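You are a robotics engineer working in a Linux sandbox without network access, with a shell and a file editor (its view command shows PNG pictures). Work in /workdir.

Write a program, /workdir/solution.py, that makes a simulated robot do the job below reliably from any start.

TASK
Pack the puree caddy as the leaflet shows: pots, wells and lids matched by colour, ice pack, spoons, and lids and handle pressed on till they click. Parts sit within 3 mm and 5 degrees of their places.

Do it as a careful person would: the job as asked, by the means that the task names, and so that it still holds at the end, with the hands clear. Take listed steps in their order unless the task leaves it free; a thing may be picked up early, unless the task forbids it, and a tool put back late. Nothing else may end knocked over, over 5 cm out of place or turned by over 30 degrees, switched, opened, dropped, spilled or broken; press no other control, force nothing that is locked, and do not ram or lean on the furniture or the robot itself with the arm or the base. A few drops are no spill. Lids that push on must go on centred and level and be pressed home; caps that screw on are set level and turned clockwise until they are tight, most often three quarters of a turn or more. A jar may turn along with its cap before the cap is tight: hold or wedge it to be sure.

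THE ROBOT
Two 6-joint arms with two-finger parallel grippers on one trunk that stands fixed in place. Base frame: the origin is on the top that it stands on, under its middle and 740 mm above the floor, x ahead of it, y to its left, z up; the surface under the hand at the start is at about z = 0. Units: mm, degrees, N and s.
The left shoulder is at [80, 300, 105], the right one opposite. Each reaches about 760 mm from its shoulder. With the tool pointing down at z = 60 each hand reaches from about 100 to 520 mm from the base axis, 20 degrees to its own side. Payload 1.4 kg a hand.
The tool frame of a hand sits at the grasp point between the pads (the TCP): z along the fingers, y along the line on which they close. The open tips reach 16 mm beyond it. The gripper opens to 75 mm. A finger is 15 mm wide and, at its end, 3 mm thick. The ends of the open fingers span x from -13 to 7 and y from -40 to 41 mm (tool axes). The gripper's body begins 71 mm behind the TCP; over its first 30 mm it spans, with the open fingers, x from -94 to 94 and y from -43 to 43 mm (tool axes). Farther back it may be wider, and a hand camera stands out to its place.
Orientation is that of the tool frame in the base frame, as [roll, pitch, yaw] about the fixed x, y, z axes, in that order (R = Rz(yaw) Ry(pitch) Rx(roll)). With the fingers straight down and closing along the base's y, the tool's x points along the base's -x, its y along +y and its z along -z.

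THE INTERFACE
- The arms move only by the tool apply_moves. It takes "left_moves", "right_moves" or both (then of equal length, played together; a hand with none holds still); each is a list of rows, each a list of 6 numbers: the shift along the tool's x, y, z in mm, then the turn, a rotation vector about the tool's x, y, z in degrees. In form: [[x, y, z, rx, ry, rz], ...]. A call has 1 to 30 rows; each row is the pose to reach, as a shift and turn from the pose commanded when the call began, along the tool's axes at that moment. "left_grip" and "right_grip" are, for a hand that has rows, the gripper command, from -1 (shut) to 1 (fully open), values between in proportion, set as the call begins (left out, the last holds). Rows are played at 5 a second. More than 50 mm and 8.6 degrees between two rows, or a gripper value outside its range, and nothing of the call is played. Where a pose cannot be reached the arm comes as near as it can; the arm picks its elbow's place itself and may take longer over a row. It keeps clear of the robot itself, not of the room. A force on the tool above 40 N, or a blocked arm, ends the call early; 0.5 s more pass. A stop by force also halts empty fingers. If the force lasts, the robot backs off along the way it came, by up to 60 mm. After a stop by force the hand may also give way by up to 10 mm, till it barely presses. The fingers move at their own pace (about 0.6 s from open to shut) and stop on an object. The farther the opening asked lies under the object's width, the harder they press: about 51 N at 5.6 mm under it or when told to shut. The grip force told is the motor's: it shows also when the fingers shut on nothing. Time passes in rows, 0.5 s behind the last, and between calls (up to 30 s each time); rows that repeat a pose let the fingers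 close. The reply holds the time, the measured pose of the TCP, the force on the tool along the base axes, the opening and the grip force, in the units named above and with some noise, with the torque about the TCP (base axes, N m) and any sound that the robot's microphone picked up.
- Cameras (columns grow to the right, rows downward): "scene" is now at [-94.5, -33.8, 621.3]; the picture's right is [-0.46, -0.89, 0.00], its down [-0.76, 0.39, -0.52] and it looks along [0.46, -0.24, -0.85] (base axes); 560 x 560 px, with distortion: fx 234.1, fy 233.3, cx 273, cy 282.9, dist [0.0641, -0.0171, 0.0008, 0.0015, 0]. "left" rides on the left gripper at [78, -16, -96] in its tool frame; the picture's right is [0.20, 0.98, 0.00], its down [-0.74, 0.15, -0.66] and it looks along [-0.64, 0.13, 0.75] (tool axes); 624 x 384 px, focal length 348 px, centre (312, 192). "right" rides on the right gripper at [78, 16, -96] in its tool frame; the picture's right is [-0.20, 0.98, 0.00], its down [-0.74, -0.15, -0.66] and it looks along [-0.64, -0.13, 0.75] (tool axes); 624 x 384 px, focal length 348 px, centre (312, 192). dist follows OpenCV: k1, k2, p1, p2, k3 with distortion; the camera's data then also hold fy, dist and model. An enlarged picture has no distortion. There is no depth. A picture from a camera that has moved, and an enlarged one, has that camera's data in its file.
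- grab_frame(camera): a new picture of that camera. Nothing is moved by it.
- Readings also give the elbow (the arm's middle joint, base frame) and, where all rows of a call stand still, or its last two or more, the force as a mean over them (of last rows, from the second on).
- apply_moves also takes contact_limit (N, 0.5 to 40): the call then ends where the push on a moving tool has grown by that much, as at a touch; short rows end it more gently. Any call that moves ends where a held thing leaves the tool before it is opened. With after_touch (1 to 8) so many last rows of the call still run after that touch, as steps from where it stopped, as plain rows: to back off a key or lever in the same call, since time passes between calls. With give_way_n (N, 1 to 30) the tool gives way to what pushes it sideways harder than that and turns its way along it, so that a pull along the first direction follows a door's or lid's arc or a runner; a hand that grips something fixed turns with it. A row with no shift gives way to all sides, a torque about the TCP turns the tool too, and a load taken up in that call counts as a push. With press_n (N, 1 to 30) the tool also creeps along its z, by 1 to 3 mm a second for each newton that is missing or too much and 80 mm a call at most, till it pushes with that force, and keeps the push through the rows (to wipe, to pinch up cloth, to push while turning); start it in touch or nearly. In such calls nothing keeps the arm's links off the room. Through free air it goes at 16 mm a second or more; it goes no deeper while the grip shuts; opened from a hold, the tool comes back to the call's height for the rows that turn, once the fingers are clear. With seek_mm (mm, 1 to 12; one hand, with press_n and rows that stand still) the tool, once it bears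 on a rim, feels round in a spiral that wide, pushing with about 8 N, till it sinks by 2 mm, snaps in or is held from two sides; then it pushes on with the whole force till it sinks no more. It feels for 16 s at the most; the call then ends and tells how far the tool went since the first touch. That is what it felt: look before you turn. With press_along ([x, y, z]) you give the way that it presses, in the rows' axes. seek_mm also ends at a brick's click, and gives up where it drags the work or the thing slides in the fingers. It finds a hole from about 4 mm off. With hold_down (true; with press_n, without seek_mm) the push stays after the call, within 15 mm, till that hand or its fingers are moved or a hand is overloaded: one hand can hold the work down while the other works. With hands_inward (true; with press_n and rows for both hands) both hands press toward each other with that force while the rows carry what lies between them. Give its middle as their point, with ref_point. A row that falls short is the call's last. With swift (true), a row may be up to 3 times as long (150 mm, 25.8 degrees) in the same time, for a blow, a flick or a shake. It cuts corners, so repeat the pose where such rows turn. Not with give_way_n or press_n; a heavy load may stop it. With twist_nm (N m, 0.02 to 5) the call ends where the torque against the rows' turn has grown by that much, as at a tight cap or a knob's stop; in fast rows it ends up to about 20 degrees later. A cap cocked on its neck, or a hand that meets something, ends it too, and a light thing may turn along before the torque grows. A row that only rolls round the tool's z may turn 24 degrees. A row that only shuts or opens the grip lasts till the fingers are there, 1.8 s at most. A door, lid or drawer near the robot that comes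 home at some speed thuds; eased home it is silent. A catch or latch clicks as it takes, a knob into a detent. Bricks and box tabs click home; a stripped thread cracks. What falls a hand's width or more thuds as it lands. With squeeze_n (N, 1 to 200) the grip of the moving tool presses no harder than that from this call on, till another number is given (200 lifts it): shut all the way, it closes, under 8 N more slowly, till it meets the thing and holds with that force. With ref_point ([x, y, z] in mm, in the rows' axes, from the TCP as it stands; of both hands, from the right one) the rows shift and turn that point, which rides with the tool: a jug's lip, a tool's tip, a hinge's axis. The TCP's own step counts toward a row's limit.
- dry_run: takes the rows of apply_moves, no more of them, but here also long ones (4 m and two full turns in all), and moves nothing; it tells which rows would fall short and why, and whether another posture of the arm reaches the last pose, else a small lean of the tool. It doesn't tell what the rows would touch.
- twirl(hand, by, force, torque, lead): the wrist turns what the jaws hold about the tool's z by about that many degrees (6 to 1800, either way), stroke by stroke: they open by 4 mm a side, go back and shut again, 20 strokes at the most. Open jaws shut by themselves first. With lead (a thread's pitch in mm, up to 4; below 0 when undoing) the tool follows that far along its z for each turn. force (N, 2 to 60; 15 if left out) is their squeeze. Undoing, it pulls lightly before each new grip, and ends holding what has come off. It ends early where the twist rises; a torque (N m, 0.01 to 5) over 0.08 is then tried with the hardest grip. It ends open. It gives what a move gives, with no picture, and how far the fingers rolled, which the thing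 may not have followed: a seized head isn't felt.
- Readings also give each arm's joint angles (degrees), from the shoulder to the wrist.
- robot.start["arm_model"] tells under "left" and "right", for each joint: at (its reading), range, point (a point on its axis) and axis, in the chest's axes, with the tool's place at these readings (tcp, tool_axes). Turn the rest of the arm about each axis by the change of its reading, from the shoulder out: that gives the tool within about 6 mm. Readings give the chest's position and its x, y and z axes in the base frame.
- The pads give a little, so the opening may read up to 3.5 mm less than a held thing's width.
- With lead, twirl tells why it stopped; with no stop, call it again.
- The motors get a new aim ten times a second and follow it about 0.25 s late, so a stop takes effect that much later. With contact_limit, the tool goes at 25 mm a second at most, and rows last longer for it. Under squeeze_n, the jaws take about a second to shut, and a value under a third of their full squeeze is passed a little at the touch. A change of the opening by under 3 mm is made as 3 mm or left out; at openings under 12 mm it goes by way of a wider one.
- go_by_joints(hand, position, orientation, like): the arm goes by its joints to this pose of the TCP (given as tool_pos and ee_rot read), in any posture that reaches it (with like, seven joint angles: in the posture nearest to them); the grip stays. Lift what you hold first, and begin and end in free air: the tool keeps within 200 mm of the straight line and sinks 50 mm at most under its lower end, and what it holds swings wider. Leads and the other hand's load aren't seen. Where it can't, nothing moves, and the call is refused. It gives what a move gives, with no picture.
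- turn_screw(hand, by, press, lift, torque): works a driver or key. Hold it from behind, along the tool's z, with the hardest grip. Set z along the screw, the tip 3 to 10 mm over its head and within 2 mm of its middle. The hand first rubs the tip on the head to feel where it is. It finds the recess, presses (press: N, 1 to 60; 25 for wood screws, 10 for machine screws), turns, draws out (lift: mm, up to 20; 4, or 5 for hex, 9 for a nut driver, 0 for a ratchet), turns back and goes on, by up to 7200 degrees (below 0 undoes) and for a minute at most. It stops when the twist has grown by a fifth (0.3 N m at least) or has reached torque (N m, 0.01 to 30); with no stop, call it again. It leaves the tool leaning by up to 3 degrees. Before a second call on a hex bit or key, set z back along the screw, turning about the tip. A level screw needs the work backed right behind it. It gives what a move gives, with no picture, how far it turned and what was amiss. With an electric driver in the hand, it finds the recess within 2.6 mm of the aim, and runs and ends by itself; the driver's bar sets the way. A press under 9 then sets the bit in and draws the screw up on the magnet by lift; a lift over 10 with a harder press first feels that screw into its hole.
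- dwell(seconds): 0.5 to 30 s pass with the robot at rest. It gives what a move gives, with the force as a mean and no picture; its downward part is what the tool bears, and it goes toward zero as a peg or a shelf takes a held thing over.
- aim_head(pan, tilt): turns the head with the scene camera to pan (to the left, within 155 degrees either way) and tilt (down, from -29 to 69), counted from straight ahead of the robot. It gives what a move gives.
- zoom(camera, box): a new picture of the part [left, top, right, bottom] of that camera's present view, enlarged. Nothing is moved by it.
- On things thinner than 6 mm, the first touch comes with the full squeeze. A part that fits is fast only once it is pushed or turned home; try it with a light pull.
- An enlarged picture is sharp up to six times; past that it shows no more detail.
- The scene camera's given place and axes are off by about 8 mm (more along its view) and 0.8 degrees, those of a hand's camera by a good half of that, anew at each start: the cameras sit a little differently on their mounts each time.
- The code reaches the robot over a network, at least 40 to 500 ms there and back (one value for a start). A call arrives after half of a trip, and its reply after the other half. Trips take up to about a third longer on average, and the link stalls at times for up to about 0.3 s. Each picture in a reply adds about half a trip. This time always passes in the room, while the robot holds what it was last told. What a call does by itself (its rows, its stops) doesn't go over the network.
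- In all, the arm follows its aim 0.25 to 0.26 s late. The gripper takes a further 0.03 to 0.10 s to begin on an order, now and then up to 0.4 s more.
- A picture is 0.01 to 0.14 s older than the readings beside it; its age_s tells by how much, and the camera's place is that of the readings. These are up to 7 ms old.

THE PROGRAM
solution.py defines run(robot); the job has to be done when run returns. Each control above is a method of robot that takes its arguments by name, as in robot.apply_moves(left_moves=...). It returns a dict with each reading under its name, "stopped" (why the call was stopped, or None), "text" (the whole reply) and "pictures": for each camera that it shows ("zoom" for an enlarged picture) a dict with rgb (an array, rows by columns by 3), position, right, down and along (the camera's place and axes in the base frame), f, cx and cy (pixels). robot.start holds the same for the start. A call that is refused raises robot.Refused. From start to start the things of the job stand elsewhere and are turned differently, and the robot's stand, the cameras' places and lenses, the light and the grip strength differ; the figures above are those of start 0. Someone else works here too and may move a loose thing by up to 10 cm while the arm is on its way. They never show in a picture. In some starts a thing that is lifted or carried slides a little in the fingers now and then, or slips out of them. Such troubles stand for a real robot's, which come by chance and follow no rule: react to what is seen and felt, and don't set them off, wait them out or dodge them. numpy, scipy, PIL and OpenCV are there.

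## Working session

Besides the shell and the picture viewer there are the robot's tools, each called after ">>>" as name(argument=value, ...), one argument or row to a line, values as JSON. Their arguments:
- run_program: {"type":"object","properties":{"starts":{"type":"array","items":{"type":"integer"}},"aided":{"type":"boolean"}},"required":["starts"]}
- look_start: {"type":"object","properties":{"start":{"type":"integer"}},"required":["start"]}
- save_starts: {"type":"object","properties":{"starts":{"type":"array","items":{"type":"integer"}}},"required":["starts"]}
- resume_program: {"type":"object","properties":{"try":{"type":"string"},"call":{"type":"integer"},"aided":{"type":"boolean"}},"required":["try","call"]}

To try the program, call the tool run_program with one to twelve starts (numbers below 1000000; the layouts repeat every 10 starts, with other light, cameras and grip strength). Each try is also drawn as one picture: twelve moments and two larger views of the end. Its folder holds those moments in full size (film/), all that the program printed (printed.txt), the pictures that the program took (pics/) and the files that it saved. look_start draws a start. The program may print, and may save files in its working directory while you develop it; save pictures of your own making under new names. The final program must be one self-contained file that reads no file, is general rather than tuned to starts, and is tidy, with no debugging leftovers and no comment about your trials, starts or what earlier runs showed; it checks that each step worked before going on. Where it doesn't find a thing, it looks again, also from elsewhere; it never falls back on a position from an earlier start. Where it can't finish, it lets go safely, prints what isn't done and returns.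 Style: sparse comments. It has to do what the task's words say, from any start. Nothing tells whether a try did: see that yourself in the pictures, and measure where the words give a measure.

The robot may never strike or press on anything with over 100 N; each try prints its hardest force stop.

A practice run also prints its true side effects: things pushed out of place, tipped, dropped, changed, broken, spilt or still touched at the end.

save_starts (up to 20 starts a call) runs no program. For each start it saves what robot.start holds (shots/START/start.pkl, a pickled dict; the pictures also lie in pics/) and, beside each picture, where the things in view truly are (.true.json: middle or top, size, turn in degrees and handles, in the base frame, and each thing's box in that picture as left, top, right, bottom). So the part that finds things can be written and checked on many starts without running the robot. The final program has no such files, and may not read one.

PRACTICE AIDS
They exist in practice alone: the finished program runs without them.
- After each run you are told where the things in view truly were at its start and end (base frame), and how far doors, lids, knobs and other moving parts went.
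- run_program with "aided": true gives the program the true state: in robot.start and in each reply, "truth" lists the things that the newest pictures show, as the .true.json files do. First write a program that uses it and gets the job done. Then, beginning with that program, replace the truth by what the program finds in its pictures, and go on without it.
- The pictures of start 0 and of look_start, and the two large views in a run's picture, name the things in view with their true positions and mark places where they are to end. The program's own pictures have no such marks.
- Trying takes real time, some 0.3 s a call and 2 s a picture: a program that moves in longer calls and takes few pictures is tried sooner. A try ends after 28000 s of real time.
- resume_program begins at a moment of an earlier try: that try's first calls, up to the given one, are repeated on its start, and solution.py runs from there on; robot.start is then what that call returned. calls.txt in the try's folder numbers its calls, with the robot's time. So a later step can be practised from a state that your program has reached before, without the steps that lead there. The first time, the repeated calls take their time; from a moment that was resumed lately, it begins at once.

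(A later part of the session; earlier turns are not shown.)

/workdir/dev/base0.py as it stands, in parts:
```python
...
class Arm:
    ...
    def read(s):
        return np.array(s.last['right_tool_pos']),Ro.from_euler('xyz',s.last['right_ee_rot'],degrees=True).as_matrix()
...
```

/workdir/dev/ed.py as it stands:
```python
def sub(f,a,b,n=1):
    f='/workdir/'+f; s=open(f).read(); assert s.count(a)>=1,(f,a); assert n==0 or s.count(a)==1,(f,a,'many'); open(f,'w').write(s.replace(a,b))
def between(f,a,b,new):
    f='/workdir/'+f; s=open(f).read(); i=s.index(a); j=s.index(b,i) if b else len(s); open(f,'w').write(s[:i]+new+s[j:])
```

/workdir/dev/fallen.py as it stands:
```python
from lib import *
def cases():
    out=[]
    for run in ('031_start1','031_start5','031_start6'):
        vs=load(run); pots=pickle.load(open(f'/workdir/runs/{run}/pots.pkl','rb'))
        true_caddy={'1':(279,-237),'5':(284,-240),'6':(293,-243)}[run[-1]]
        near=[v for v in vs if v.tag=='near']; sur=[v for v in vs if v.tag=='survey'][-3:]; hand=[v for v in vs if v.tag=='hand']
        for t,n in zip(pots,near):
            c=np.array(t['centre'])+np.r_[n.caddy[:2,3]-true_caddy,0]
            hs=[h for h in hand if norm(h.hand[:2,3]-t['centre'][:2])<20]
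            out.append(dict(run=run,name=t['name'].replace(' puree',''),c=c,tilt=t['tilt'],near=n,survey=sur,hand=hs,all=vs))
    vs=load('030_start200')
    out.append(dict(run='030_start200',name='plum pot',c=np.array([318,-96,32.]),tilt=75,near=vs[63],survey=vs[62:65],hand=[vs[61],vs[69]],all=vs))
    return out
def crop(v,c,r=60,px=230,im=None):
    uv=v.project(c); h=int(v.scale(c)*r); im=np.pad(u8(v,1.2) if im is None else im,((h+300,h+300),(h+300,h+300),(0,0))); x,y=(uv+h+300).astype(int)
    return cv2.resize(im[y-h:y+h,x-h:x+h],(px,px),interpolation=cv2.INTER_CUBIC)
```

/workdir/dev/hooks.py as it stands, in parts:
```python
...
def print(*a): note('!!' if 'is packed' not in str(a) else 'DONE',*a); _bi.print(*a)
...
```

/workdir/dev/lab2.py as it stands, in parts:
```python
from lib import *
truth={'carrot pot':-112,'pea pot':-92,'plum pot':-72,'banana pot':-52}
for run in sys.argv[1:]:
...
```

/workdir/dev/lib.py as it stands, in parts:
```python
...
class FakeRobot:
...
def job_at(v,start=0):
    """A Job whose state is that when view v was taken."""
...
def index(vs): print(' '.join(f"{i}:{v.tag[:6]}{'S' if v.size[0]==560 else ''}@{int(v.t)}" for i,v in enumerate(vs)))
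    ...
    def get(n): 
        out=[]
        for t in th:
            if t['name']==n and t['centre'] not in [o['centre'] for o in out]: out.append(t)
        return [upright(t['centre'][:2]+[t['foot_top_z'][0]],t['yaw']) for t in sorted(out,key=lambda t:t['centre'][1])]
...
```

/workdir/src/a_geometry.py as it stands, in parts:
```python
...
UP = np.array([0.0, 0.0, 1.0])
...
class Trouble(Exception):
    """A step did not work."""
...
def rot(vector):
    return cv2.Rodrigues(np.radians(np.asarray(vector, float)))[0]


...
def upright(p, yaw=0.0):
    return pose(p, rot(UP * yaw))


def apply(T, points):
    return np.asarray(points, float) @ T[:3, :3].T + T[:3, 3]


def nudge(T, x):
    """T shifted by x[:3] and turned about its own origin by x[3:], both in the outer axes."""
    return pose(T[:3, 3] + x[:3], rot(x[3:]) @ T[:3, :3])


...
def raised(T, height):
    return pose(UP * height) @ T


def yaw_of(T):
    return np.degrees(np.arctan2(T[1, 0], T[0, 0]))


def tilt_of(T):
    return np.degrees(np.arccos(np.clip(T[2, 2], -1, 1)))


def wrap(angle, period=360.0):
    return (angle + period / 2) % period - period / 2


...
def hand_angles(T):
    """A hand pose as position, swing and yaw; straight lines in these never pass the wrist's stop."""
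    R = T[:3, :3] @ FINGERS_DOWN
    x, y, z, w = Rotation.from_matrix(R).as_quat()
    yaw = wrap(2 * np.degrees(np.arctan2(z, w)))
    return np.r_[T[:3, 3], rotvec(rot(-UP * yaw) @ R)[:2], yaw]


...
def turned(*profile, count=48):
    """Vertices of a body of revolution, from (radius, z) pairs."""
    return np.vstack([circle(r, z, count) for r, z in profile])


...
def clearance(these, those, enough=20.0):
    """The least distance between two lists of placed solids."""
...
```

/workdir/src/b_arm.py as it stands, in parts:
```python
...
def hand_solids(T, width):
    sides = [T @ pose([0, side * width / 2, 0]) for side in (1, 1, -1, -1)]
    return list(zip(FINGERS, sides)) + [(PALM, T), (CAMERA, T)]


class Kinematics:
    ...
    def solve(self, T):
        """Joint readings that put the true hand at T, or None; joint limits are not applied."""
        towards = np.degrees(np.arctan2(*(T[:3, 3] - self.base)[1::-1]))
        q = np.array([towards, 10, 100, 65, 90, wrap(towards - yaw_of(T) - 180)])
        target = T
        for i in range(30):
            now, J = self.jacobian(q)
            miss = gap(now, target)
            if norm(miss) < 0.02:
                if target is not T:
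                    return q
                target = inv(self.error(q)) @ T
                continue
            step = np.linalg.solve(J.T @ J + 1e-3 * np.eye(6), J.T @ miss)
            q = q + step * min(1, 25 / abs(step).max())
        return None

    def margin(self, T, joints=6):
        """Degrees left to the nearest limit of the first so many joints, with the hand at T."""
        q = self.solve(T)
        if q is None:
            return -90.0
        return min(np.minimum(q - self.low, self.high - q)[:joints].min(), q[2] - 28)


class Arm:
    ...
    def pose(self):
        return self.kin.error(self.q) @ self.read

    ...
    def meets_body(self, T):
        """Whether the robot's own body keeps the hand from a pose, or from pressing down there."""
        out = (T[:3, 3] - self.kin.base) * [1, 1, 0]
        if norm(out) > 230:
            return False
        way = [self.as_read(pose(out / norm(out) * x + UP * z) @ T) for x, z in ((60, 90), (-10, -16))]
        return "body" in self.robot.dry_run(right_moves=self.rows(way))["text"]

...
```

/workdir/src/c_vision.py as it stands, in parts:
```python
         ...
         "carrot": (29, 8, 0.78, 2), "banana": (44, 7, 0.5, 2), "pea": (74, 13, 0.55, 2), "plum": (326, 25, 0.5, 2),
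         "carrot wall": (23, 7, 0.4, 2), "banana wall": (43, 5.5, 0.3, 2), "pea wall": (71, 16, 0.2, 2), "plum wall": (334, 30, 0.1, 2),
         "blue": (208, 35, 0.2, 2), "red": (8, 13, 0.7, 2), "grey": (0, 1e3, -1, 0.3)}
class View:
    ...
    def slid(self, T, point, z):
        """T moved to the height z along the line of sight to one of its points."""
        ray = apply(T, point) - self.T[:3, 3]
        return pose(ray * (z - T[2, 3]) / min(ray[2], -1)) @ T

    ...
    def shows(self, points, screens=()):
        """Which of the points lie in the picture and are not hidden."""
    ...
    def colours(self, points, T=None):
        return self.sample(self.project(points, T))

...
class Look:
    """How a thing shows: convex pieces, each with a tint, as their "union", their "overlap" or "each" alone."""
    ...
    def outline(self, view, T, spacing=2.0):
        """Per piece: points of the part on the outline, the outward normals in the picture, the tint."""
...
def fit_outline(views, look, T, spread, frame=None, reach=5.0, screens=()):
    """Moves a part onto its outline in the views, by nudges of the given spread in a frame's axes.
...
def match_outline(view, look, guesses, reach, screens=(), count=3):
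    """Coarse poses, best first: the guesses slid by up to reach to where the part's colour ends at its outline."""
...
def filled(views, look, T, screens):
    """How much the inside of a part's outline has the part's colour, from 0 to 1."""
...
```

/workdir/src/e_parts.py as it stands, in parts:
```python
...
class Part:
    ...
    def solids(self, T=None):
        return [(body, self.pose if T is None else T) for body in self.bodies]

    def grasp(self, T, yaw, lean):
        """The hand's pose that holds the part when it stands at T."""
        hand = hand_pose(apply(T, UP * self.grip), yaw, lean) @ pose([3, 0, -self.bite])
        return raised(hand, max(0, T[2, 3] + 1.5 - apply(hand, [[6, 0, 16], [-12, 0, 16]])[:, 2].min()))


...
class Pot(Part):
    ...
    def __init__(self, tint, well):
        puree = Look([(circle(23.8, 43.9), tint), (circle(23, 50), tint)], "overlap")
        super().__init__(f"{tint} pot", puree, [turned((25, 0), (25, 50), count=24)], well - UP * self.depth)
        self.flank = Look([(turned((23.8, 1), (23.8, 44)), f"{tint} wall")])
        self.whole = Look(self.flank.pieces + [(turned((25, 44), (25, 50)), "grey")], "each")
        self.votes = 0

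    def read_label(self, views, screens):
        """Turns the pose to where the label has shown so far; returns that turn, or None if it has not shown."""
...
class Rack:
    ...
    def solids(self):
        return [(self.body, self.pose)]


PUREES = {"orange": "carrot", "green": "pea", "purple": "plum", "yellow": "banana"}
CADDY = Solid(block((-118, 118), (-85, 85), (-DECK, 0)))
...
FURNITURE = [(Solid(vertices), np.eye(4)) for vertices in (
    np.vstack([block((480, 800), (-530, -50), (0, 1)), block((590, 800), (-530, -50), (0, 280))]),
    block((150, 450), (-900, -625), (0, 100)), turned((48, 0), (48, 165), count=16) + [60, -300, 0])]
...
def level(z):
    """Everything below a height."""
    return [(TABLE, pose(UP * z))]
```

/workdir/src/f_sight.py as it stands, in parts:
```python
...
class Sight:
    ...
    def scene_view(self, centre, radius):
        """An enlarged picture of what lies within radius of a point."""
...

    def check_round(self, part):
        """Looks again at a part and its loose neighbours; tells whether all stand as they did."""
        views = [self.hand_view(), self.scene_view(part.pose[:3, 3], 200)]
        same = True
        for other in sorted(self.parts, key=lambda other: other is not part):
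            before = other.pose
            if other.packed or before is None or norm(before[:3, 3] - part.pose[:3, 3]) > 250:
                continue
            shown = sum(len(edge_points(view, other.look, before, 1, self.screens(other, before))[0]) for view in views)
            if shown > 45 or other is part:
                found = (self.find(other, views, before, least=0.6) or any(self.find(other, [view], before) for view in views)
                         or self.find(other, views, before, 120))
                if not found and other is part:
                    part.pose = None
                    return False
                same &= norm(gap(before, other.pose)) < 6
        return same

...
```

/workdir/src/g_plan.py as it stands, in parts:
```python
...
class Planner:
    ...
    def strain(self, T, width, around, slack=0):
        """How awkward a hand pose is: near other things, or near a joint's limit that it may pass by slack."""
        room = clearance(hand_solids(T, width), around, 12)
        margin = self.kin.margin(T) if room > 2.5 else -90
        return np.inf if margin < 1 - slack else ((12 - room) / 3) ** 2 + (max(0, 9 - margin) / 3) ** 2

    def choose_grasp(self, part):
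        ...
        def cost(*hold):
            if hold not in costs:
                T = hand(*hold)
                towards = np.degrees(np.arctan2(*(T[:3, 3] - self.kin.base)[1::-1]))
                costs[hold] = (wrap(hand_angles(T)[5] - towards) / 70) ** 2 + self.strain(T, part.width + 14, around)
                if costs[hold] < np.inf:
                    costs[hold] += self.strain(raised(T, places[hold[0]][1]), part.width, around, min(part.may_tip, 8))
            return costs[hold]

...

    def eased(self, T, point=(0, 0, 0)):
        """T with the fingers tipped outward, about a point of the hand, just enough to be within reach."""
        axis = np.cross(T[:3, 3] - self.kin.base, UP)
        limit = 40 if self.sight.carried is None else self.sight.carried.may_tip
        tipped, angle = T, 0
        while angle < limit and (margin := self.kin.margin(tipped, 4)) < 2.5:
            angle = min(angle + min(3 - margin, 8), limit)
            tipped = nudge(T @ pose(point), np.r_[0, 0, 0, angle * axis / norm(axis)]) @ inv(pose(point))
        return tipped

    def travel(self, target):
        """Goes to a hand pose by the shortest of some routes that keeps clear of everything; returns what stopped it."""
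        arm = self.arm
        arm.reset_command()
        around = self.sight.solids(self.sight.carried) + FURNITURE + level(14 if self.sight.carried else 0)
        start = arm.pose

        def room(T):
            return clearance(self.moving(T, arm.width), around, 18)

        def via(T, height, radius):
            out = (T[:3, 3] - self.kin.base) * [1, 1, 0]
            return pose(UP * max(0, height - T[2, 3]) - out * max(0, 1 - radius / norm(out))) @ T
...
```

```bash
cd /workdir/dev; cat > t.py <<'E'
from ed import *
sub('src/c_vision.py','"plum wall": (334, 30, 0.1, 2)','"plum wall": (342, 32, 0.05, 2)')
sub('src/a_geometry.py','''def apply(T, points):''','''def tipped(p, tilt, toward):
    """Leaning by tilt, with its z toward a bearing."""
    return upright(p, toward) @ pose(R=rot([0, tilt, 0]))


def apply(T, points):''')
sub('src/a_geometry.py','''def wrap(angle''','''def bearing(vector):
    return np.degrees(np.arctan2(vector[1], vector[0]))


def wrap(angle''')
sub('src/a_geometry.py','''def yaw_of(T):
    return np.degrees(np.arctan2(T[1, 0], T[0, 0]))
''','''def bearing(vector):
    return np.degrees(np.arctan2(vector[1], vector[0]))


def yaw_of(T):
    return bearing(T[:, 0])
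''')
s=open('/workdir/src/a_geometry.py').read(); a='''def bearing(vector):
    return np.degrees(np.arctan2(vector[1], vector[0]))


def wrap(angle'''; open('/workdir/src/a_geometry.py','w').write(s.replace(a,'def wrap(angle'))
sub('src/b_arm.py','np.degrees(np.arctan2(*(T[:3, 3] - self.base)[1::-1]))','bearing(T[:3, 3] - self.base)')
sub('src/g_plan.py','''                towards = np.degrees(np.arctan2(*(T[:3, 3] - self.kin.base)[1::-1]))
                costs[hold] = (wrap(hand_angles(T)[5] - towards) / 70) ** 2 + self.strain(T, part.width + 14, around)
''','''                costs[hold] = self.strain(T, part.width + 14, around)
                costs[hold] += (wrap(hand_angles(T)[5] - bearing(T[:3, 3] - self.kin.base)) / 70) ** 2
''')
sub('src/g_plan.py','''        tipped, angle = T, 0
        while angle < limit and (margin := self.kin.margin(tipped, 4)) < 2.5:
            angle = min(angle + min(3 - margin, 8), limit)
            tipped = nudge(T @ pose(point), np.r_[0, 0, 0, angle * axis / norm(axis)]) @ inv(pose(point))
        return tipped
''','''        eased, angle = T, 0
        while angle < limit and (margin := self.kin.margin(eased, 4)) < 2.5:
            angle = min(angle + min(3 - margin, 8), limit)
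            eased = nudge(T @ pose(point), np.r_[0, 0, 0, angle * axis / norm(axis)]) @ inv(pose(point))
        return eased
''')
sub('src/e_parts.py','''        self.flank = Look([(turned((23.8, 1), (23.8, 44)), f"{tint} wall")])
        self.whole = Look(self.flank.pieces + [(turned((25, 44), (25, 50)), "grey")], "each")
        self.votes = 0

''','''        self.flank = Look([(turned((23.3, 2), (23.3, 44)), f"{tint} wall")])
        self.votes = 0

    def lying(self, middle):
        """Poses round a point that cover the ways in which the pot may have fallen, its two ends not told apart."""
        ways = [(0, 0)] + [(45, toward) for toward in range(0, 360, 30)] + [(90, toward) for toward in range(0, 180, 30)]
        return [tipped(middle, *way) @ pose(-self.flank.middle) for way in ways]

    def mouth(self, view, T, screens):
        """How much the top of the pot at T looks the part: a clear rim round bare puree."""
        rim = next(self.flank.outline(view, T))[0]
        rim = rim[(rim[:, 2] > 43) & view.shows(apply(T, rim + UP * 11), screens)]
        eye = apply(inv(T), view.T[:3, 3]) - UP * self.height
        score = filled([view], self.look, T, screens) * np.clip(eye[2] / norm(eye), 0, 0.5)
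        if len(rim):
            c = view.colours(apply(T, [rim + UP * 3, rim + UP * 11])) / view.white + 0.01
            paleness = np.nan_to_num(c.min(2) / c.max(2)).mean(1)
            score += paleness[0] - paleness[1]
        return score

''')
sub('src/e_parts.py','''        return raised(hand, max(0, T[2, 3] + 1.5 - apply(hand''','''        floor = min(apply(T, body.vertices)[:, 2].min() for body in self.bodies)
        return raised(hand, max(0, floor + 1.5 - apply(hand''')
sub('src/f_sight.py','''    def check_round(self, part):''','''    def fit_fallen(self, pot, views, guesses, rise):
        """Poses of a pot that may lie anyhow, fitted from guesses whose height is good to rise; each with a score."""
        screens = self.solids(pot)
        others = [other.pose[:2, 3] for other in self.parts if other is not pot and other.pose is not None]
        for guess in guesses:
            pivot = pose(apply(guess, pot.flank.middle))
            T, share, length = fit_outline(views, pot.flank, guess, [8, 8, rise, 15, 15, 15], pivot, screens=screens)
            if share > 0.35 and all(norm(apply(T, pot.flank.middle)[:2] - p) > 40 for p in others):
                yield share * length * filled(views, pot.flank, T, screens), T

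    def spot_fallen(self, pot):
        """The head camera's three best guesses at where a fallen pot lies, each with its view."""
        found = []
        for place in itertools.product((170, 370), (50, -150, -350), [35]):
            view = self.scene_view(np.array(place), 190)
            guesses = match_outline(view, pot.flank, pot.lying(place), 125, self.solids(pot), 4)
            found += [(score, view, T) for score, T in self.fit_fallen(pot, [view], guesses, 4)]
        best = []
        for _, view, T in sorted(found, key=lambda item: -item[0]):
            if all(norm(apply(T, pot.flank.middle) - apply(other, pot.flank.middle)) > 30 for _, other in best):
                best.append((view, T))
        return best[:3]

    def measure_fallen(self, pot, views):
        """The pose of a fallen pot that the first view has shown; None if the others do not bear it out."""
        middle = pose(apply(pot.pose, pot.flank.middle))
        guesses = [T for z in (28, 42, 56) for T in pot.lying(views[0].slid(middle, [0, 0, 0], z)[:3, 3])]
        score, T = max(self.fit_fallen(pot, views, guesses, 8), key=lambda item: item[0], default=(0, None))
        if score < 30:
            return None
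        ends = [T, T @ pose(2 * pot.flank.middle, rot([180, 0, 0]))]
        mouths = [sum(pot.mouth(view, end, self.solids(pot)) for view in views) - 10 * (tilt_of(end) > 125) for end in ends]
        T = ends[np.argmax(mouths)]
        return tipped(T[:3, 3], tilt_of(T), bearing(T[:, 2])) if max(mouths) > 0.3 else None

    def check_round(self, part):''')
sub('src/g_plan.py','''    def eased(self''','''    def choose_righting(self, pot, spots):
        """A hand pose that holds a fallen pot, and a pose on one of the spots from which it settles upright."""
        around = self.sight.solids(pot) + FURNITURE
        spots = [spot for spot in spots if clearance(pot.solids(pose(spot)), around) > 8]

        def cost(T, floor, width):
            if clearance(hand_solids(T, width)[4:], level(BOARDS)) < 4:
                return np.inf
            return self.strain(T, width, around + level(floor)) + self.strain(raised(T, 30), width, around, 6)

        floor = min(BOARDS, apply(pot.pose, UP * pot.grip)[2] - 21)
        hands = [pot.grasp(pot.pose, yaw_of(pot.pose) + turn, lean) for turn in (0, 180) for lean in range(-55, 56, 5)]
        options, least = [], np.inf
        for first, hand in sorted(((cost(hand, floor, 75), hand) for hand in hands), key=lambda item: item[0]):
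            for tilt, spot, toward in itertools.product((0, 8, 16, 24), spots, range(0, 360, 15)):
                total = first + (tilt / 8) ** 2
                if total < least + 5:
                    T = tipped(spot + UP * 25 * np.sin(np.radians(tilt)), tilt, toward)
                    there = T @ inv(pot.pose) @ hand
                    total += cost(there, spot[2], pot.width + 12)
                    options.append((total, hand, there, T))
                    least = min(least, total)
        for total, hand, there, T in sorted(options, key=lambda item: item[0]):
            if total < np.inf and not self.arm.meets_body(hand) and not self.arm.meets_body(there):
                return hand, T
        raise Trouble(f"there is no room to stand the {pot.name} up")

    def eased(self''')
sub('src/g_plan.py','level(14 if self.sight.carried else 0)','level(BOARDS if self.sight.carried else 0)')
sub('src/e_parts.py','''PUREES = {''','''BOARDS = 14  # the highest top that parts are laid out on
PUREES = {''')
E
python3 t.py; cat > t.py <<'E'
from fallen import *
import time
def axis(T): return np.r_[apply(T,UP*25),tilt_of(T),bearing(T[:,2])]
for k in cases():
    if not k['tilt']: continue
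    j=job_at(k['near'],int(k['run'][-1])); S=j.sight; p=j.P[k['name']]; v=k['near']; v.screens=j.arm.solids(); t0=time.time()
    views=[v]+k['hand'][::2] if len(k['hand'])==3 else [v]+k['hand']
    p.pose=pose(k['c']-UP*23+[3,-3,0]); T=S.measure_fallen(p,views); t1=time.time()
    sc=max(S.fit_fallen(p,views,[T],3),key=lambda f:f[0])[0]
    p.pose=T; first=[u for u in k['all'] if u.poses.get(p.name) is not None][0]
    first=[u for u in k['all'] if u.tag=='check_round'][0]
    homes={n:P[:3,3] for n,P in first.poses.items() if 'pot' in n}
    j.arm.meets_body=lambda T:False; line=''
    for name in ('carrot pot','pea pot','plum pot','banana pot'):
        # the state in which this pot would have been the one that fell
        names=list(homes); n=names.index(name); pots=[j.P[m] for m in names if m!=p.name]
        for i,(q,m) in enumerate(zip(pots,[m for m in names if m!=name])):
            q.pose=(S.caddy@j.P[m].seat) if names.index(m)<n else pose(homes[m])
            if clearance(q.solids(),p.solids())<1: q.pose=None
        t2=time.time()
        try:
            hand,U=j.plan.choose_righting(p,[homes[m] for m in names[:n+1]]); a,b=hand_angles(hand),hand_angles(U@inv(T)@hand)
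            line+=' | %d/%d > %d/%d t%d %.0fs'%(a[5],-a[4],b[5],-b[4],tilt_of(U),time.time()-t2)
        except Trouble: line+=' | none'
    print(k['name'][:6],axis(T).round(),'sc %d %.0fs'%(sc,t1-t0),line)
E
python3 t.py
```

```text
pea po [ 233. -194.   45.   42.  177.] sc 306 1s  | 177/-29 > 0/12 t0 8s | 177/-34 > 0/7 t0 13s | 177/-34 > 0/7 t0 19s | 177/-34 > 0/7 t0 26s
plum p [311. -29.  40.  91.  80.] sc 84 1s  | none | none | none | 80/-9 > 15/56 t24 1s
carrot [ 133.  -66.   26.   90. -163.] sc 132 1s  | -163/-29 > -15/52 t7 3s | -163/-29 > 45/52 t7 4s | -163/-29 > 45/52 t7 6s | -163/-29 > 0/52 t7 11s
pea po [333. -43.  40.  90.  90.] sc 148 1s  | 90/-9 > 90/55 t24 0s | 90/-9 > 45/55 t24 1s | 90/-9 > 45/55 t24 1s | 90/-9 > 0/55 t24 1s
banana [196.  18.  38.  90. -95.] sc 121 1s  | none | 84/45 > 165/-45 t0 3s | 84/45 > 165/-45 t0 5s | 84/45 > 165/-45 t0 7s
carrot [286. -93.  31.  81. 137.] sc 194 1s  | none | 137/-20 > 30/53 t7 6s | 137/-20 > 30/53 t7 9s | 137/-20 > 0/53 t7 14s
pea po [264.  17.  39.  90. 156.] sc 272 1s  | none | none | none | -24/45 > 165/-45 t0 14s
plum p [ 145.  -72.   25.   86. -107.] sc 193 1s  | 72/40 > 165/-22 t24 2s | 72/40 > 165/-46 t0 3s | 72/40 > 165/-46 t0 4s | 72/40 > 150/-46 t0 8s
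banana [ 108. -172.   23.   90.  -25.] sc 173 1s  | -25/-9 > 119/56 t24 1s | 154/24 > -180/-49 t15 1s | 154/24 > -180/-49 t15 2s | 154/24 > 165/-49 t15 3s
plum p [317. -96.  32.  62.  87.] sc 225 1s  | 86/-10 > 30/51 t0 2s | 86/-10 > 30/51 t0 4s | 86/-10 > 30/51 t0 5s | 86/-10 > 0/51 t0 6s
```

```bash
cd /workdir/dev; cat > t2.py <<'E'
from ed import *
between('src/g_plan.py','    def choose_righting','    def eased(self','''    def choose_righting(self, pot, spots):
        """A hand pose that holds a fallen pot, and a pose on one of the spots from which it settles upright."""
        around = self.sight.solids(pot) + FURNITURE
        spots = [spot for spot in spots if clearance(pot.solids(pose(spot + UP * 10)), around) > 8]

        def cost(T, floor, width):
            if T[2, 2] > -0.4 or clearance(hand_solids(T, width)[4:], level(BOARDS)) < 4:
                return np.inf
            strain = self.strain(T, width, around + level(floor))
            return strain if strain == np.inf else strain + self.strain(raised(T, 30), width, around, 6)

        floor = min(BOARDS, apply(pot.pose, UP * pot.grip)[2] - 21)
        hands = [pot.grasp(pot.pose, yaw_of(pot.pose) + turn, lean) for turn in (0, 180) for lean in range(-55, 56, 5)]
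        least, best = np.inf, None
        for first, hand in sorted(((cost(hand, floor, 75), hand) for hand in hands), key=lambda item: item[0]):
            if first + 4 >= least or self.arm.meets_body(hand):
                continue
            for tilt, spot, toward in itertools.product((0, 8, 16, 24), spots, range(0, 360, 20)):
                total = first + (tilt / 7) ** 2
                if total + 4 < least:
                    T = tipped(spot + UP * pot.width / 2 * np.sin(np.radians(tilt)), tilt, toward)
                    there = T @ inv(pot.pose) @ hand
                    total += cost(there, spot[2], pot.width + 12)
                    if total < least and not self.arm.meets_body(there):
                        least, best = total, (hand, T)
        if best is None:
            raise Trouble(f"there is no room to stand the {pot.name} up")
        return best

''')
E
python3 t2.py; sed -i 's/\[homes\[m\] for m in names\[:n+1\]\])/[homes[m] for m in names[:n+1]]+list(apply(S.caddy,[[-88,0,0],[88,0,0]])))/; s/ t%d %.0fs.%(a\[5\],-a\[4\],b\[5\],-b\[4\],tilt_of(U),/ t%d z%d %.0fs'"'"'%(a[5],-a[4],b[5],-b[4],tilt_of(U),U[2,3],/' t.py; python3 t.py
```

```text
pea po [ 233. -194.   45.   42.  177.] sc 306 1s  | 177/-34 > 0/7 t0 z13 0s | 177/-34 > 0/7 t0 z13 0s | 177/-34 > 0/7 t0 z13 0s | 177/-34 > 0/7 t0 z13 0s
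plum p [311. -29.  40.  91.  80.] sc 84 1s  | none | none | none | 80/-9 > 0/56 t24 z24 0s
carrot [ 133.  -66.   26.   90. -163.] sc 132 1s  | -163/-34 > 0/55 t0 z13 1s | -163/-34 > 0/55 t0 z13 1s | -163/-34 > 0/55 t0 z13 1s | -163/-34 > 0/55 t0 z13 1s
pea po [333. -43.  40.  90.  90.] sc 148 1s  | 90/-9 > 100/55 t24 z23 0s | 90/-9 > 40/55 t24 z23 0s | 90/-9 > 40/55 t24 z23 0s | 90/-9 > 0/55 t24 z23 0s
banana [196.  18.  38.  90. -95.] sc 121 1s  | none | 84/45 > -180/-45 t0 z13 1s | 84/45 > -180/-45 t0 z13 1s | 84/45 > -180/-45 t0 z13 1s
carrot [286. -93.  31.  81. 137.] sc 194 1s  | -42/29 > -100/-43 t7 z33 0s | 137/-9 > 40/55 t15 z20 0s | 137/-9 > 40/55 t15 z20 0s | 137/-9 > 0/55 t15 z20 1s
pea po [264.  17.  39.  90. 156.] sc 272 1s  | none | none | none | -24/45 > 160/-45 t0 z13 1s
plum p [ 145.  -72.   25.   86. -107.] sc 193 1s  | 72/40 > -100/-46 t0 z30 1s | 72/40 > -180/-46 t0 z13 1s | 72/40 > -180/-46 t0 z13 1s | 72/40 > 160/-46 t0 z13 1s
banana [ 108. -172.   23.   90.  -25.] sc 173 1s  | 154/24 > -100/-49 t15 z36 1s | 154/24 > -180/-49 t15 z20 1s | 154/24 > -180/-49 t15 z20 1s | 154/24 > 160/-49 t15 z20 1s
plum p [317. -96.  32.  62.  87.] sc 225 1s  | 86/-10 > 0/51 t0 z13 0s | 86/-10 > 0/51 t0 z13 0s | 86/-10 > 0/51 t0 z13 0s | 86/-10 > 0/51 t0 z13 0s
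```

```bash
cd /workdir && wc -l src/*.py && cat src/h_job.py src/i_run.py
```

```text
  162 src/a_geometry.py
  205 src/b_arm.py
  219 src/c_vision.py
   70 src/d_caddy.py
  152 src/e_parts.py
  234 src/f_sight.py
  127 src/g_plan.py
  307 src/h_job.py
   11 src/i_run.py
 1487 total
# ---------------------------------------------------------------- the job

BACK = pose([10, 0, -55])
# Where the hand stands while parts are looked for: position and yaw.
LOOKOUTS = [((240, -500, 150), -20), ((300, -50, 140), 20), ((320, 50, 150), 40), ((290, -410, 160), 20), ((320, -240, 170), 0)]
# Offsets with which a part is offered to its seat, one after the other.
OFFERS = [(0, 0), (0, 0), (1.2, -0.9), (-1.2, 0.9), (0.9, 1.2), (-0.9, -1.2), (2.4, -1.8), (-2.4, 1.8)]


class Job:
    def __init__(self, robot):
        self.robot = robot
        self.arm = Arm(robot)
        self.sight = Sight(robot, self.arm)
        self.plan = Planner(self.arm, self.sight)
        self.free = 0        # the force read with nothing touched
        self.origin = None   # where the carried part stood

    def check(self, stop=None):
        """Raises if the carried part is gone or the last move was stopped."""
        arm, part = self.arm, self.sight.carried
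        if stop:
            arm.play([arm.command] * 4)
        if part is not None and arm.width < part.width - 4.5:
            self.sight.carried = part.pose = None
            raise Trouble(f"the {part.name} slipped out of the fingers")
        if part is not None:
            part.pose = arm.pose @ self.sight.held
        if stop:
            raise Trouble(stop)

    def visit(self, T):
        """Takes the empty hand to a pose if there is room and a way; tells whether it did."""
        if self.arm.kin.margin(T) < 0 or clearance(hand_solids(T, self.arm.width), self.sight.solids() + FURNITURE) < 12:
            return False
        try:
            self.check(self.plan.travel(T))
        except Trouble:
            return False
        return True

    def tour(self):
        """Calibrates by looking at the caddy from many sides; returns how often it showed, or 0 if it has moved."""
        sight, sightings = self.sight, []
        for k, (x, y, z, yaw, lean) in enumerate(TOUR, 1):
            sighting = self.visit(hand_pose(sight.caddy[:3, 3] * [1, 1, 0] + [x, y, z], yaw, lean)) and sight.sighting()
            if sighting:
                sightings.append(sighting)
            if not sighting or k in (1, 3, 6, 10, len(TOUR)):
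                before = sight.caddy
                sight.track_caddy()
                if norm(gap(before, sight.caddy)) > 1.5:
                    return 0
                if sightings:
                    sight.calibrate(sightings)
        return len(sightings)

    def reach_in(self, hand, distance, width):
        """Lines the open fingers up at a distance from a pose, then moves them straight there, feeling for a touch."""
        arm = self.arm
        before, *way = [self.plan.eased(hand @ pose([0, 0, -z]), (0, 0, 12)) for z in [*np.arange(distance, 2, -5), 2, 2]]
        self.check(arm.move(before, width=width))
        if arm.settle(before, tolerance=1.5, tries=15) > 4:
            raise Trouble("the fingers would not line up")
        trail = arm.command @ inv(arm.pose)
        self.check(arm.play([trail @ T for T in way], contact_limit=18))
        arm.settle(hand, tolerance=1)

    def slide_caddy(self, by):
        """Slides the empty caddy away from the robot, by the web between its far wells."""
        arm, sight = self.arm, self.sight
        hold = hand_pose(apply(sight.caddy, [0, 42, 4]), yaw_of(sight.caddy) + 90)
        self.check(self.plan.travel(raised(hold, 45)))
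        self.reach_in(hold, 22, 75)
        arm.grip(0, squeeze_n=25)
        if arm.width > 25:
            arm.settle(pose([by, 0, 0]) @ hold, tolerance=2, tries=int(by / 3))
        arm.grip(70, squeeze_n=200)
        self.back_off()
        sight.track_caddy()

    def prepare(self):
        sight = self.sight
        if not any(sight.find_caddy() for _ in range(3)):
            raise Trouble("the caddy was not found")
        sight.survey(by_hand=False)
        for _ in range(6):
            sightings = self.tour()
            if sightings >= 4 and sight.caddy[0, 3] < 250:
                self.slide_caddy(275 - sight.caddy[0, 3])
            elif sightings >= 8:
                return self.search(sight.parts)
        raise Trouble("the caddy did not show well enough to calibrate on")

    def search(self, parts):
        """Looks from place to place till these parts have shown."""
        here = self.arm.pose[:3, 3]
        for lookout in [None] + sorted(LOOKOUTS, key=lambda lookout: norm(lookout[0] - here)):
            if any(part.pose is None for part in parts) and (not lookout or self.visit(self.plan.eased(hand_pose(*lookout)))):
                self.sight.survey()

    def lifted(self, hand, height):
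        """A hand pose with the carried part raised, and tipped about its foot where the arm's reach demands."""
        return self.plan.eased(raised(hand, height), self.sight.held[:3, 3])

    def lift(self, hand, height):
        """Draws the carried part straight up from where that hand pose holds it."""
        arm = self.arm
        for _ in range(15):
            risen = arm.pose[2, 3] - hand[2, 3]
            if risen > height:
                return
            self.check(arm.steer(self.lifted(hand, risen + 6), self.sight.held[:3, 3], 6))
        raise Trouble(f"the {self.sight.carried.name} is stuck")

    def pick(self, part):
        """Takes a part and lifts it; returns the turn it is to have in its seat."""
        arm, sight, plan = self.arm, self.sight, self.plan
        arm.grip(min(75, part.width + 30), squeeze_n=200)
        for _ in range(6):
            self.search([part])
            if part.pose is None:
                raise Trouble(f"the {part.name} was not found")
            side, twist = plan.choose_grasp(part)
            self.check(plan.travel(plan.eased(part.grasp(part.pose, *side) @ BACK)))
            if sight.check_round(part):
                break
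        else:
            raise Trouble(f"the {part.name} was not where it had shown")

        def grasp():
            return part.grasp(part.pose, side[0] if part.round else side[0] + wrap(yaw_of(part.pose) - side[0], 180), side[1])

        self.reach_in(grasp(), 23 + part.height - part.grip - part.bite, part.width + 14)
        planned, close = part.pose, [sight.hand_view(part)]
        shown = sight.find(part, close, planned, least=0.4) or filled(close, part.look, planned, sight.screens(part, planned)) > 0.7
        if not shown or norm(gap(planned, part.pose)[:3]) > 5:
            raise Trouble(f"the {part.name} is not between the fingers")
        arm.settle(grasp(), tolerance=0.8)
        arm.grip(0, squeeze_n=part.squeeze)
        if abs(arm.width - part.width + 1) > 3.5:
            raise Trouble(f"the fingers did not close on the {part.name}")
        sight.carried, sight.held, self.origin = part, inv(arm.pose) @ part.pose, part.pose
        if part.sunk:
            self.lift(arm.pose, part.sunk - 2)
        self.check(arm.play([raised(arm.command, z) for z in (4, 10, 16, 16)]))
        with contextlib.suppress(Trouble):  # it is measured again over the caddy
            sight.measure_held([sight.hand_view(part), sight.scene_view(apply(part.pose, part.look.middle), 120)])
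        return twist

    def seat(self, part, twist):
        T = self.sight.caddy @ part.seat @ upright([0, 0, 0], twist)
        if isinstance(part, Lid):
            T[:2, 3] = apply(part.pot.pose, UP * 50)[:2]
        return T

    def line_up(self, part, twist):
        """Brings the carried part to above its seat; returns the hand's pose with it seated."""
        arm, sight = self.arm, self.sight
        aside = pose([-part.aside, 0, 0])
        for _ in range(5):
            planned = self.seat(part, twist) @ inv(sight.held)
            above = self.lifted(aside @ planned, part.depth + 12)
            self.check(self.plan.travel(above))
            arm.settle(above, sight.held[:3, 3], 1.5)
            self.check()
            sight.measure_held(sight.caddy_views())
            seated = self.seat(part, twist) @ inv(sight.held)
            if norm(gap(planned, seated)) < 5:
                if part.aside:
                    self.check(arm.move(self.lifted(seated, part.depth + 8)))
                return seated
        raise Trouble(f"the {part.name} would not line up")

    def lower(self, seated, start):
        """Lowers the carried part from a height till it bears; tells whether that is with the hand at seated."""
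        arm, foot = self.arm, self.sight.held[:3, 3]
        arm.settle(self.lifted(seated, start), foot)
        self.check()
        self.check(arm.steer(self.lifted(seated, start), foot, -2.5))
        self.free = arm.force[2]
        for _ in range(25):
            height, push = (apply(arm.pose, foot) - apply(seated, foot))[2], arm.force[2] - self.free
            if push > (4 if height < 3 else 13) or height < -5:
                break
            if push < 4:
                self.check(arm.steer(self.lifted(seated, height - 3), foot, -np.clip(height - 1, 2, 4)))
            else:
                self.check(arm.play([raised(arm.command, -1.5)] * 2))
        return abs(height) < 3.5

    def press(self, snaps):
        """Pushes down ever harder till a snap is heard."""
        arm = self.arm
        for _ in range(22):
            if arm.snaps > snaps or arm.force[2] > 37 or arm.play([raised(arm.command, -1.2)] * 2):
                break
        return arm.snaps > snaps

    def ease_off(self):
        self.arm.play([raised(self.arm.command, max(0, self.arm.force[2] - self.free - 2) / 2.8)] * 2)

    def put(self, part, twist):
        arm = self.arm
        for x, y in OFFERS:
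            seated = pose([x, y, 0]) @ self.line_up(part, twist)
            snaps = arm.snaps
            home = self.lower(seated, part.depth + 4) and (not part.clicks or self.press(snaps))
            self.ease_off()
            if home:
                break
            self.lift(seated, part.depth + 6)
        else:
            raise Trouble(f"the {part.name} would not go home")
        self.let_go(part)

    def put_back(self):
        """Sets the carried part down where it was taken from."""
        part, hand = self.sight.carried, self.origin @ inv(self.sight.held)
        self.check(self.plan.travel(self.lifted(hand, part.sunk + 15)))
        self.lower(hand, part.sunk + 8)
        self.ease_off()
        self.let_go(part)

    def let_go(self, part):
        arm = self.arm
        part.pose, self.sight.carried = arm.pose @ self.sight.held, None
        arm.grip(part.width + 12, squeeze_n=200)
        self.back_off()

    def back_off(self):
        start = self.arm.pose
        self.arm.move(start @ pose([0, 0, -28]), self.plan.eased(start @ BACK), speed=80)

    def measure_seated(self, part, twist):
        """How far a part shows off its seat, or None if it does not show there."""
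        views, screens = self.sight.caddy_views(), self.sight.solids(part)
        seat, middle = self.seat(part, twist), pose(part.look.middle)
        T, share, _ = fit_outline(views, part.look, seat, [3, 3, 3, 2, 2, 0 if part.round else 2], screens=screens)
        if share < 0.55:
            return None
        miss = gap(seat @ middle, T @ middle)
        part.pose = upright(seat[:3, 3] + miss[:3] * [1, 1, 0], yaw_of(part.pose if part.round else T))
        if isinstance(part, Pot):
            part.read_label(views, screens)
            miss[5] = wrap(yaw_of(part.pose) - yaw_of(seat))
        return miss

    def inspect(self, part, twist):
        """Makes sure by sight that a part sits in its place; in doubt, looks again from elsewhere."""
        here = self.arm.pose
        part.pose = upright(self.seat(part, twist)[:3, 3], yaw_of(part.pose))
        for shift in (None, (25, 30, 15), (25, -30, 15)):
            if shift:
                self.visit(self.plan.eased(pose(shift) @ here))
            miss = self.measure_seated(part, twist)
            if miss is not None and norm(miss[:3]) < 3 and norm(miss[3:]) < 4:
                return
        if miss is None:
            seat, part.pose = part.pose, None
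            self.sight.survey()
            if part.pose is not None and norm(gap(seat, part.pose)[:3]) > 20:
                raise Trouble(f"the {part.name} has left its place")
            part.pose = seat
        elif not part.clicks and part.sunk < part.depth:
            part.sunk = part.depth
            raise Trouble(f"the {part.name} sits askew")
        print(f"The {part.name} went home by feel, but the pictures do not confirm its place.")

    def pack(self, part):
        twist = 0
        for _ in range(7):
            try:
                if self.sight.carried is not None and not part.sunk:
                    self.put_back()
                if self.sight.carried is None:
                    twist = self.pick(part)
                self.put(part, twist)
                self.inspect(part, twist)
                part.packed = True
                return
            except Trouble as trouble:
                print(f"Trying again: {trouble}.")
                if self.sight.carried is None:
                    self.arm.grip(min(75, part.width + 14), squeeze_n=200)
                    self.back_off()
        raise Trouble(f"the {part.name} could not be packed")

    def work(self):
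        self.prepare()
        far, near = (part for part in self.sight.parts if isinstance(part, Spoon))
        for part in self.sight.parts:
            if part is far and far.pose is not None and near.pose is not None:
                near.pose, far.pose = sorted((far.pose, near.pose), key=lambda T: norm(T[:3, 3] - self.arm.kin.base))
            self.pack(part)

    def stand_clear(self):
        """Empties the hand, if need be, and takes it away from the work."""
        if self.sight.carried is not None:
            try:
                self.put_back()
            except Trouble:
                if self.sight.carried is not None:
                    self.arm.play([raised(self.arm.command, -z) for z in range(5, 250, 5)], contact_limit=15)
                    self.let_go(self.sight.carried)
        if self.sight.caddy is not None:
            any(self.visit(self.plan.eased(hand_pose(*lookout))) for lookout in LOOKOUTS)


def run(robot):
    job = Job(robot)
    for stage in (job.work, job.stand_clear):
        try:
            stage()
        except (Trouble, robot.Refused) as trouble:
            print(f"Stopped: {trouble}.")
    left = [part.name for part in job.sight.parts if not part.packed] if job.sight.parts else ["everything"]
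    print(f"Not packed: {', '.join(left)}." if left else "The caddy is packed.")
```

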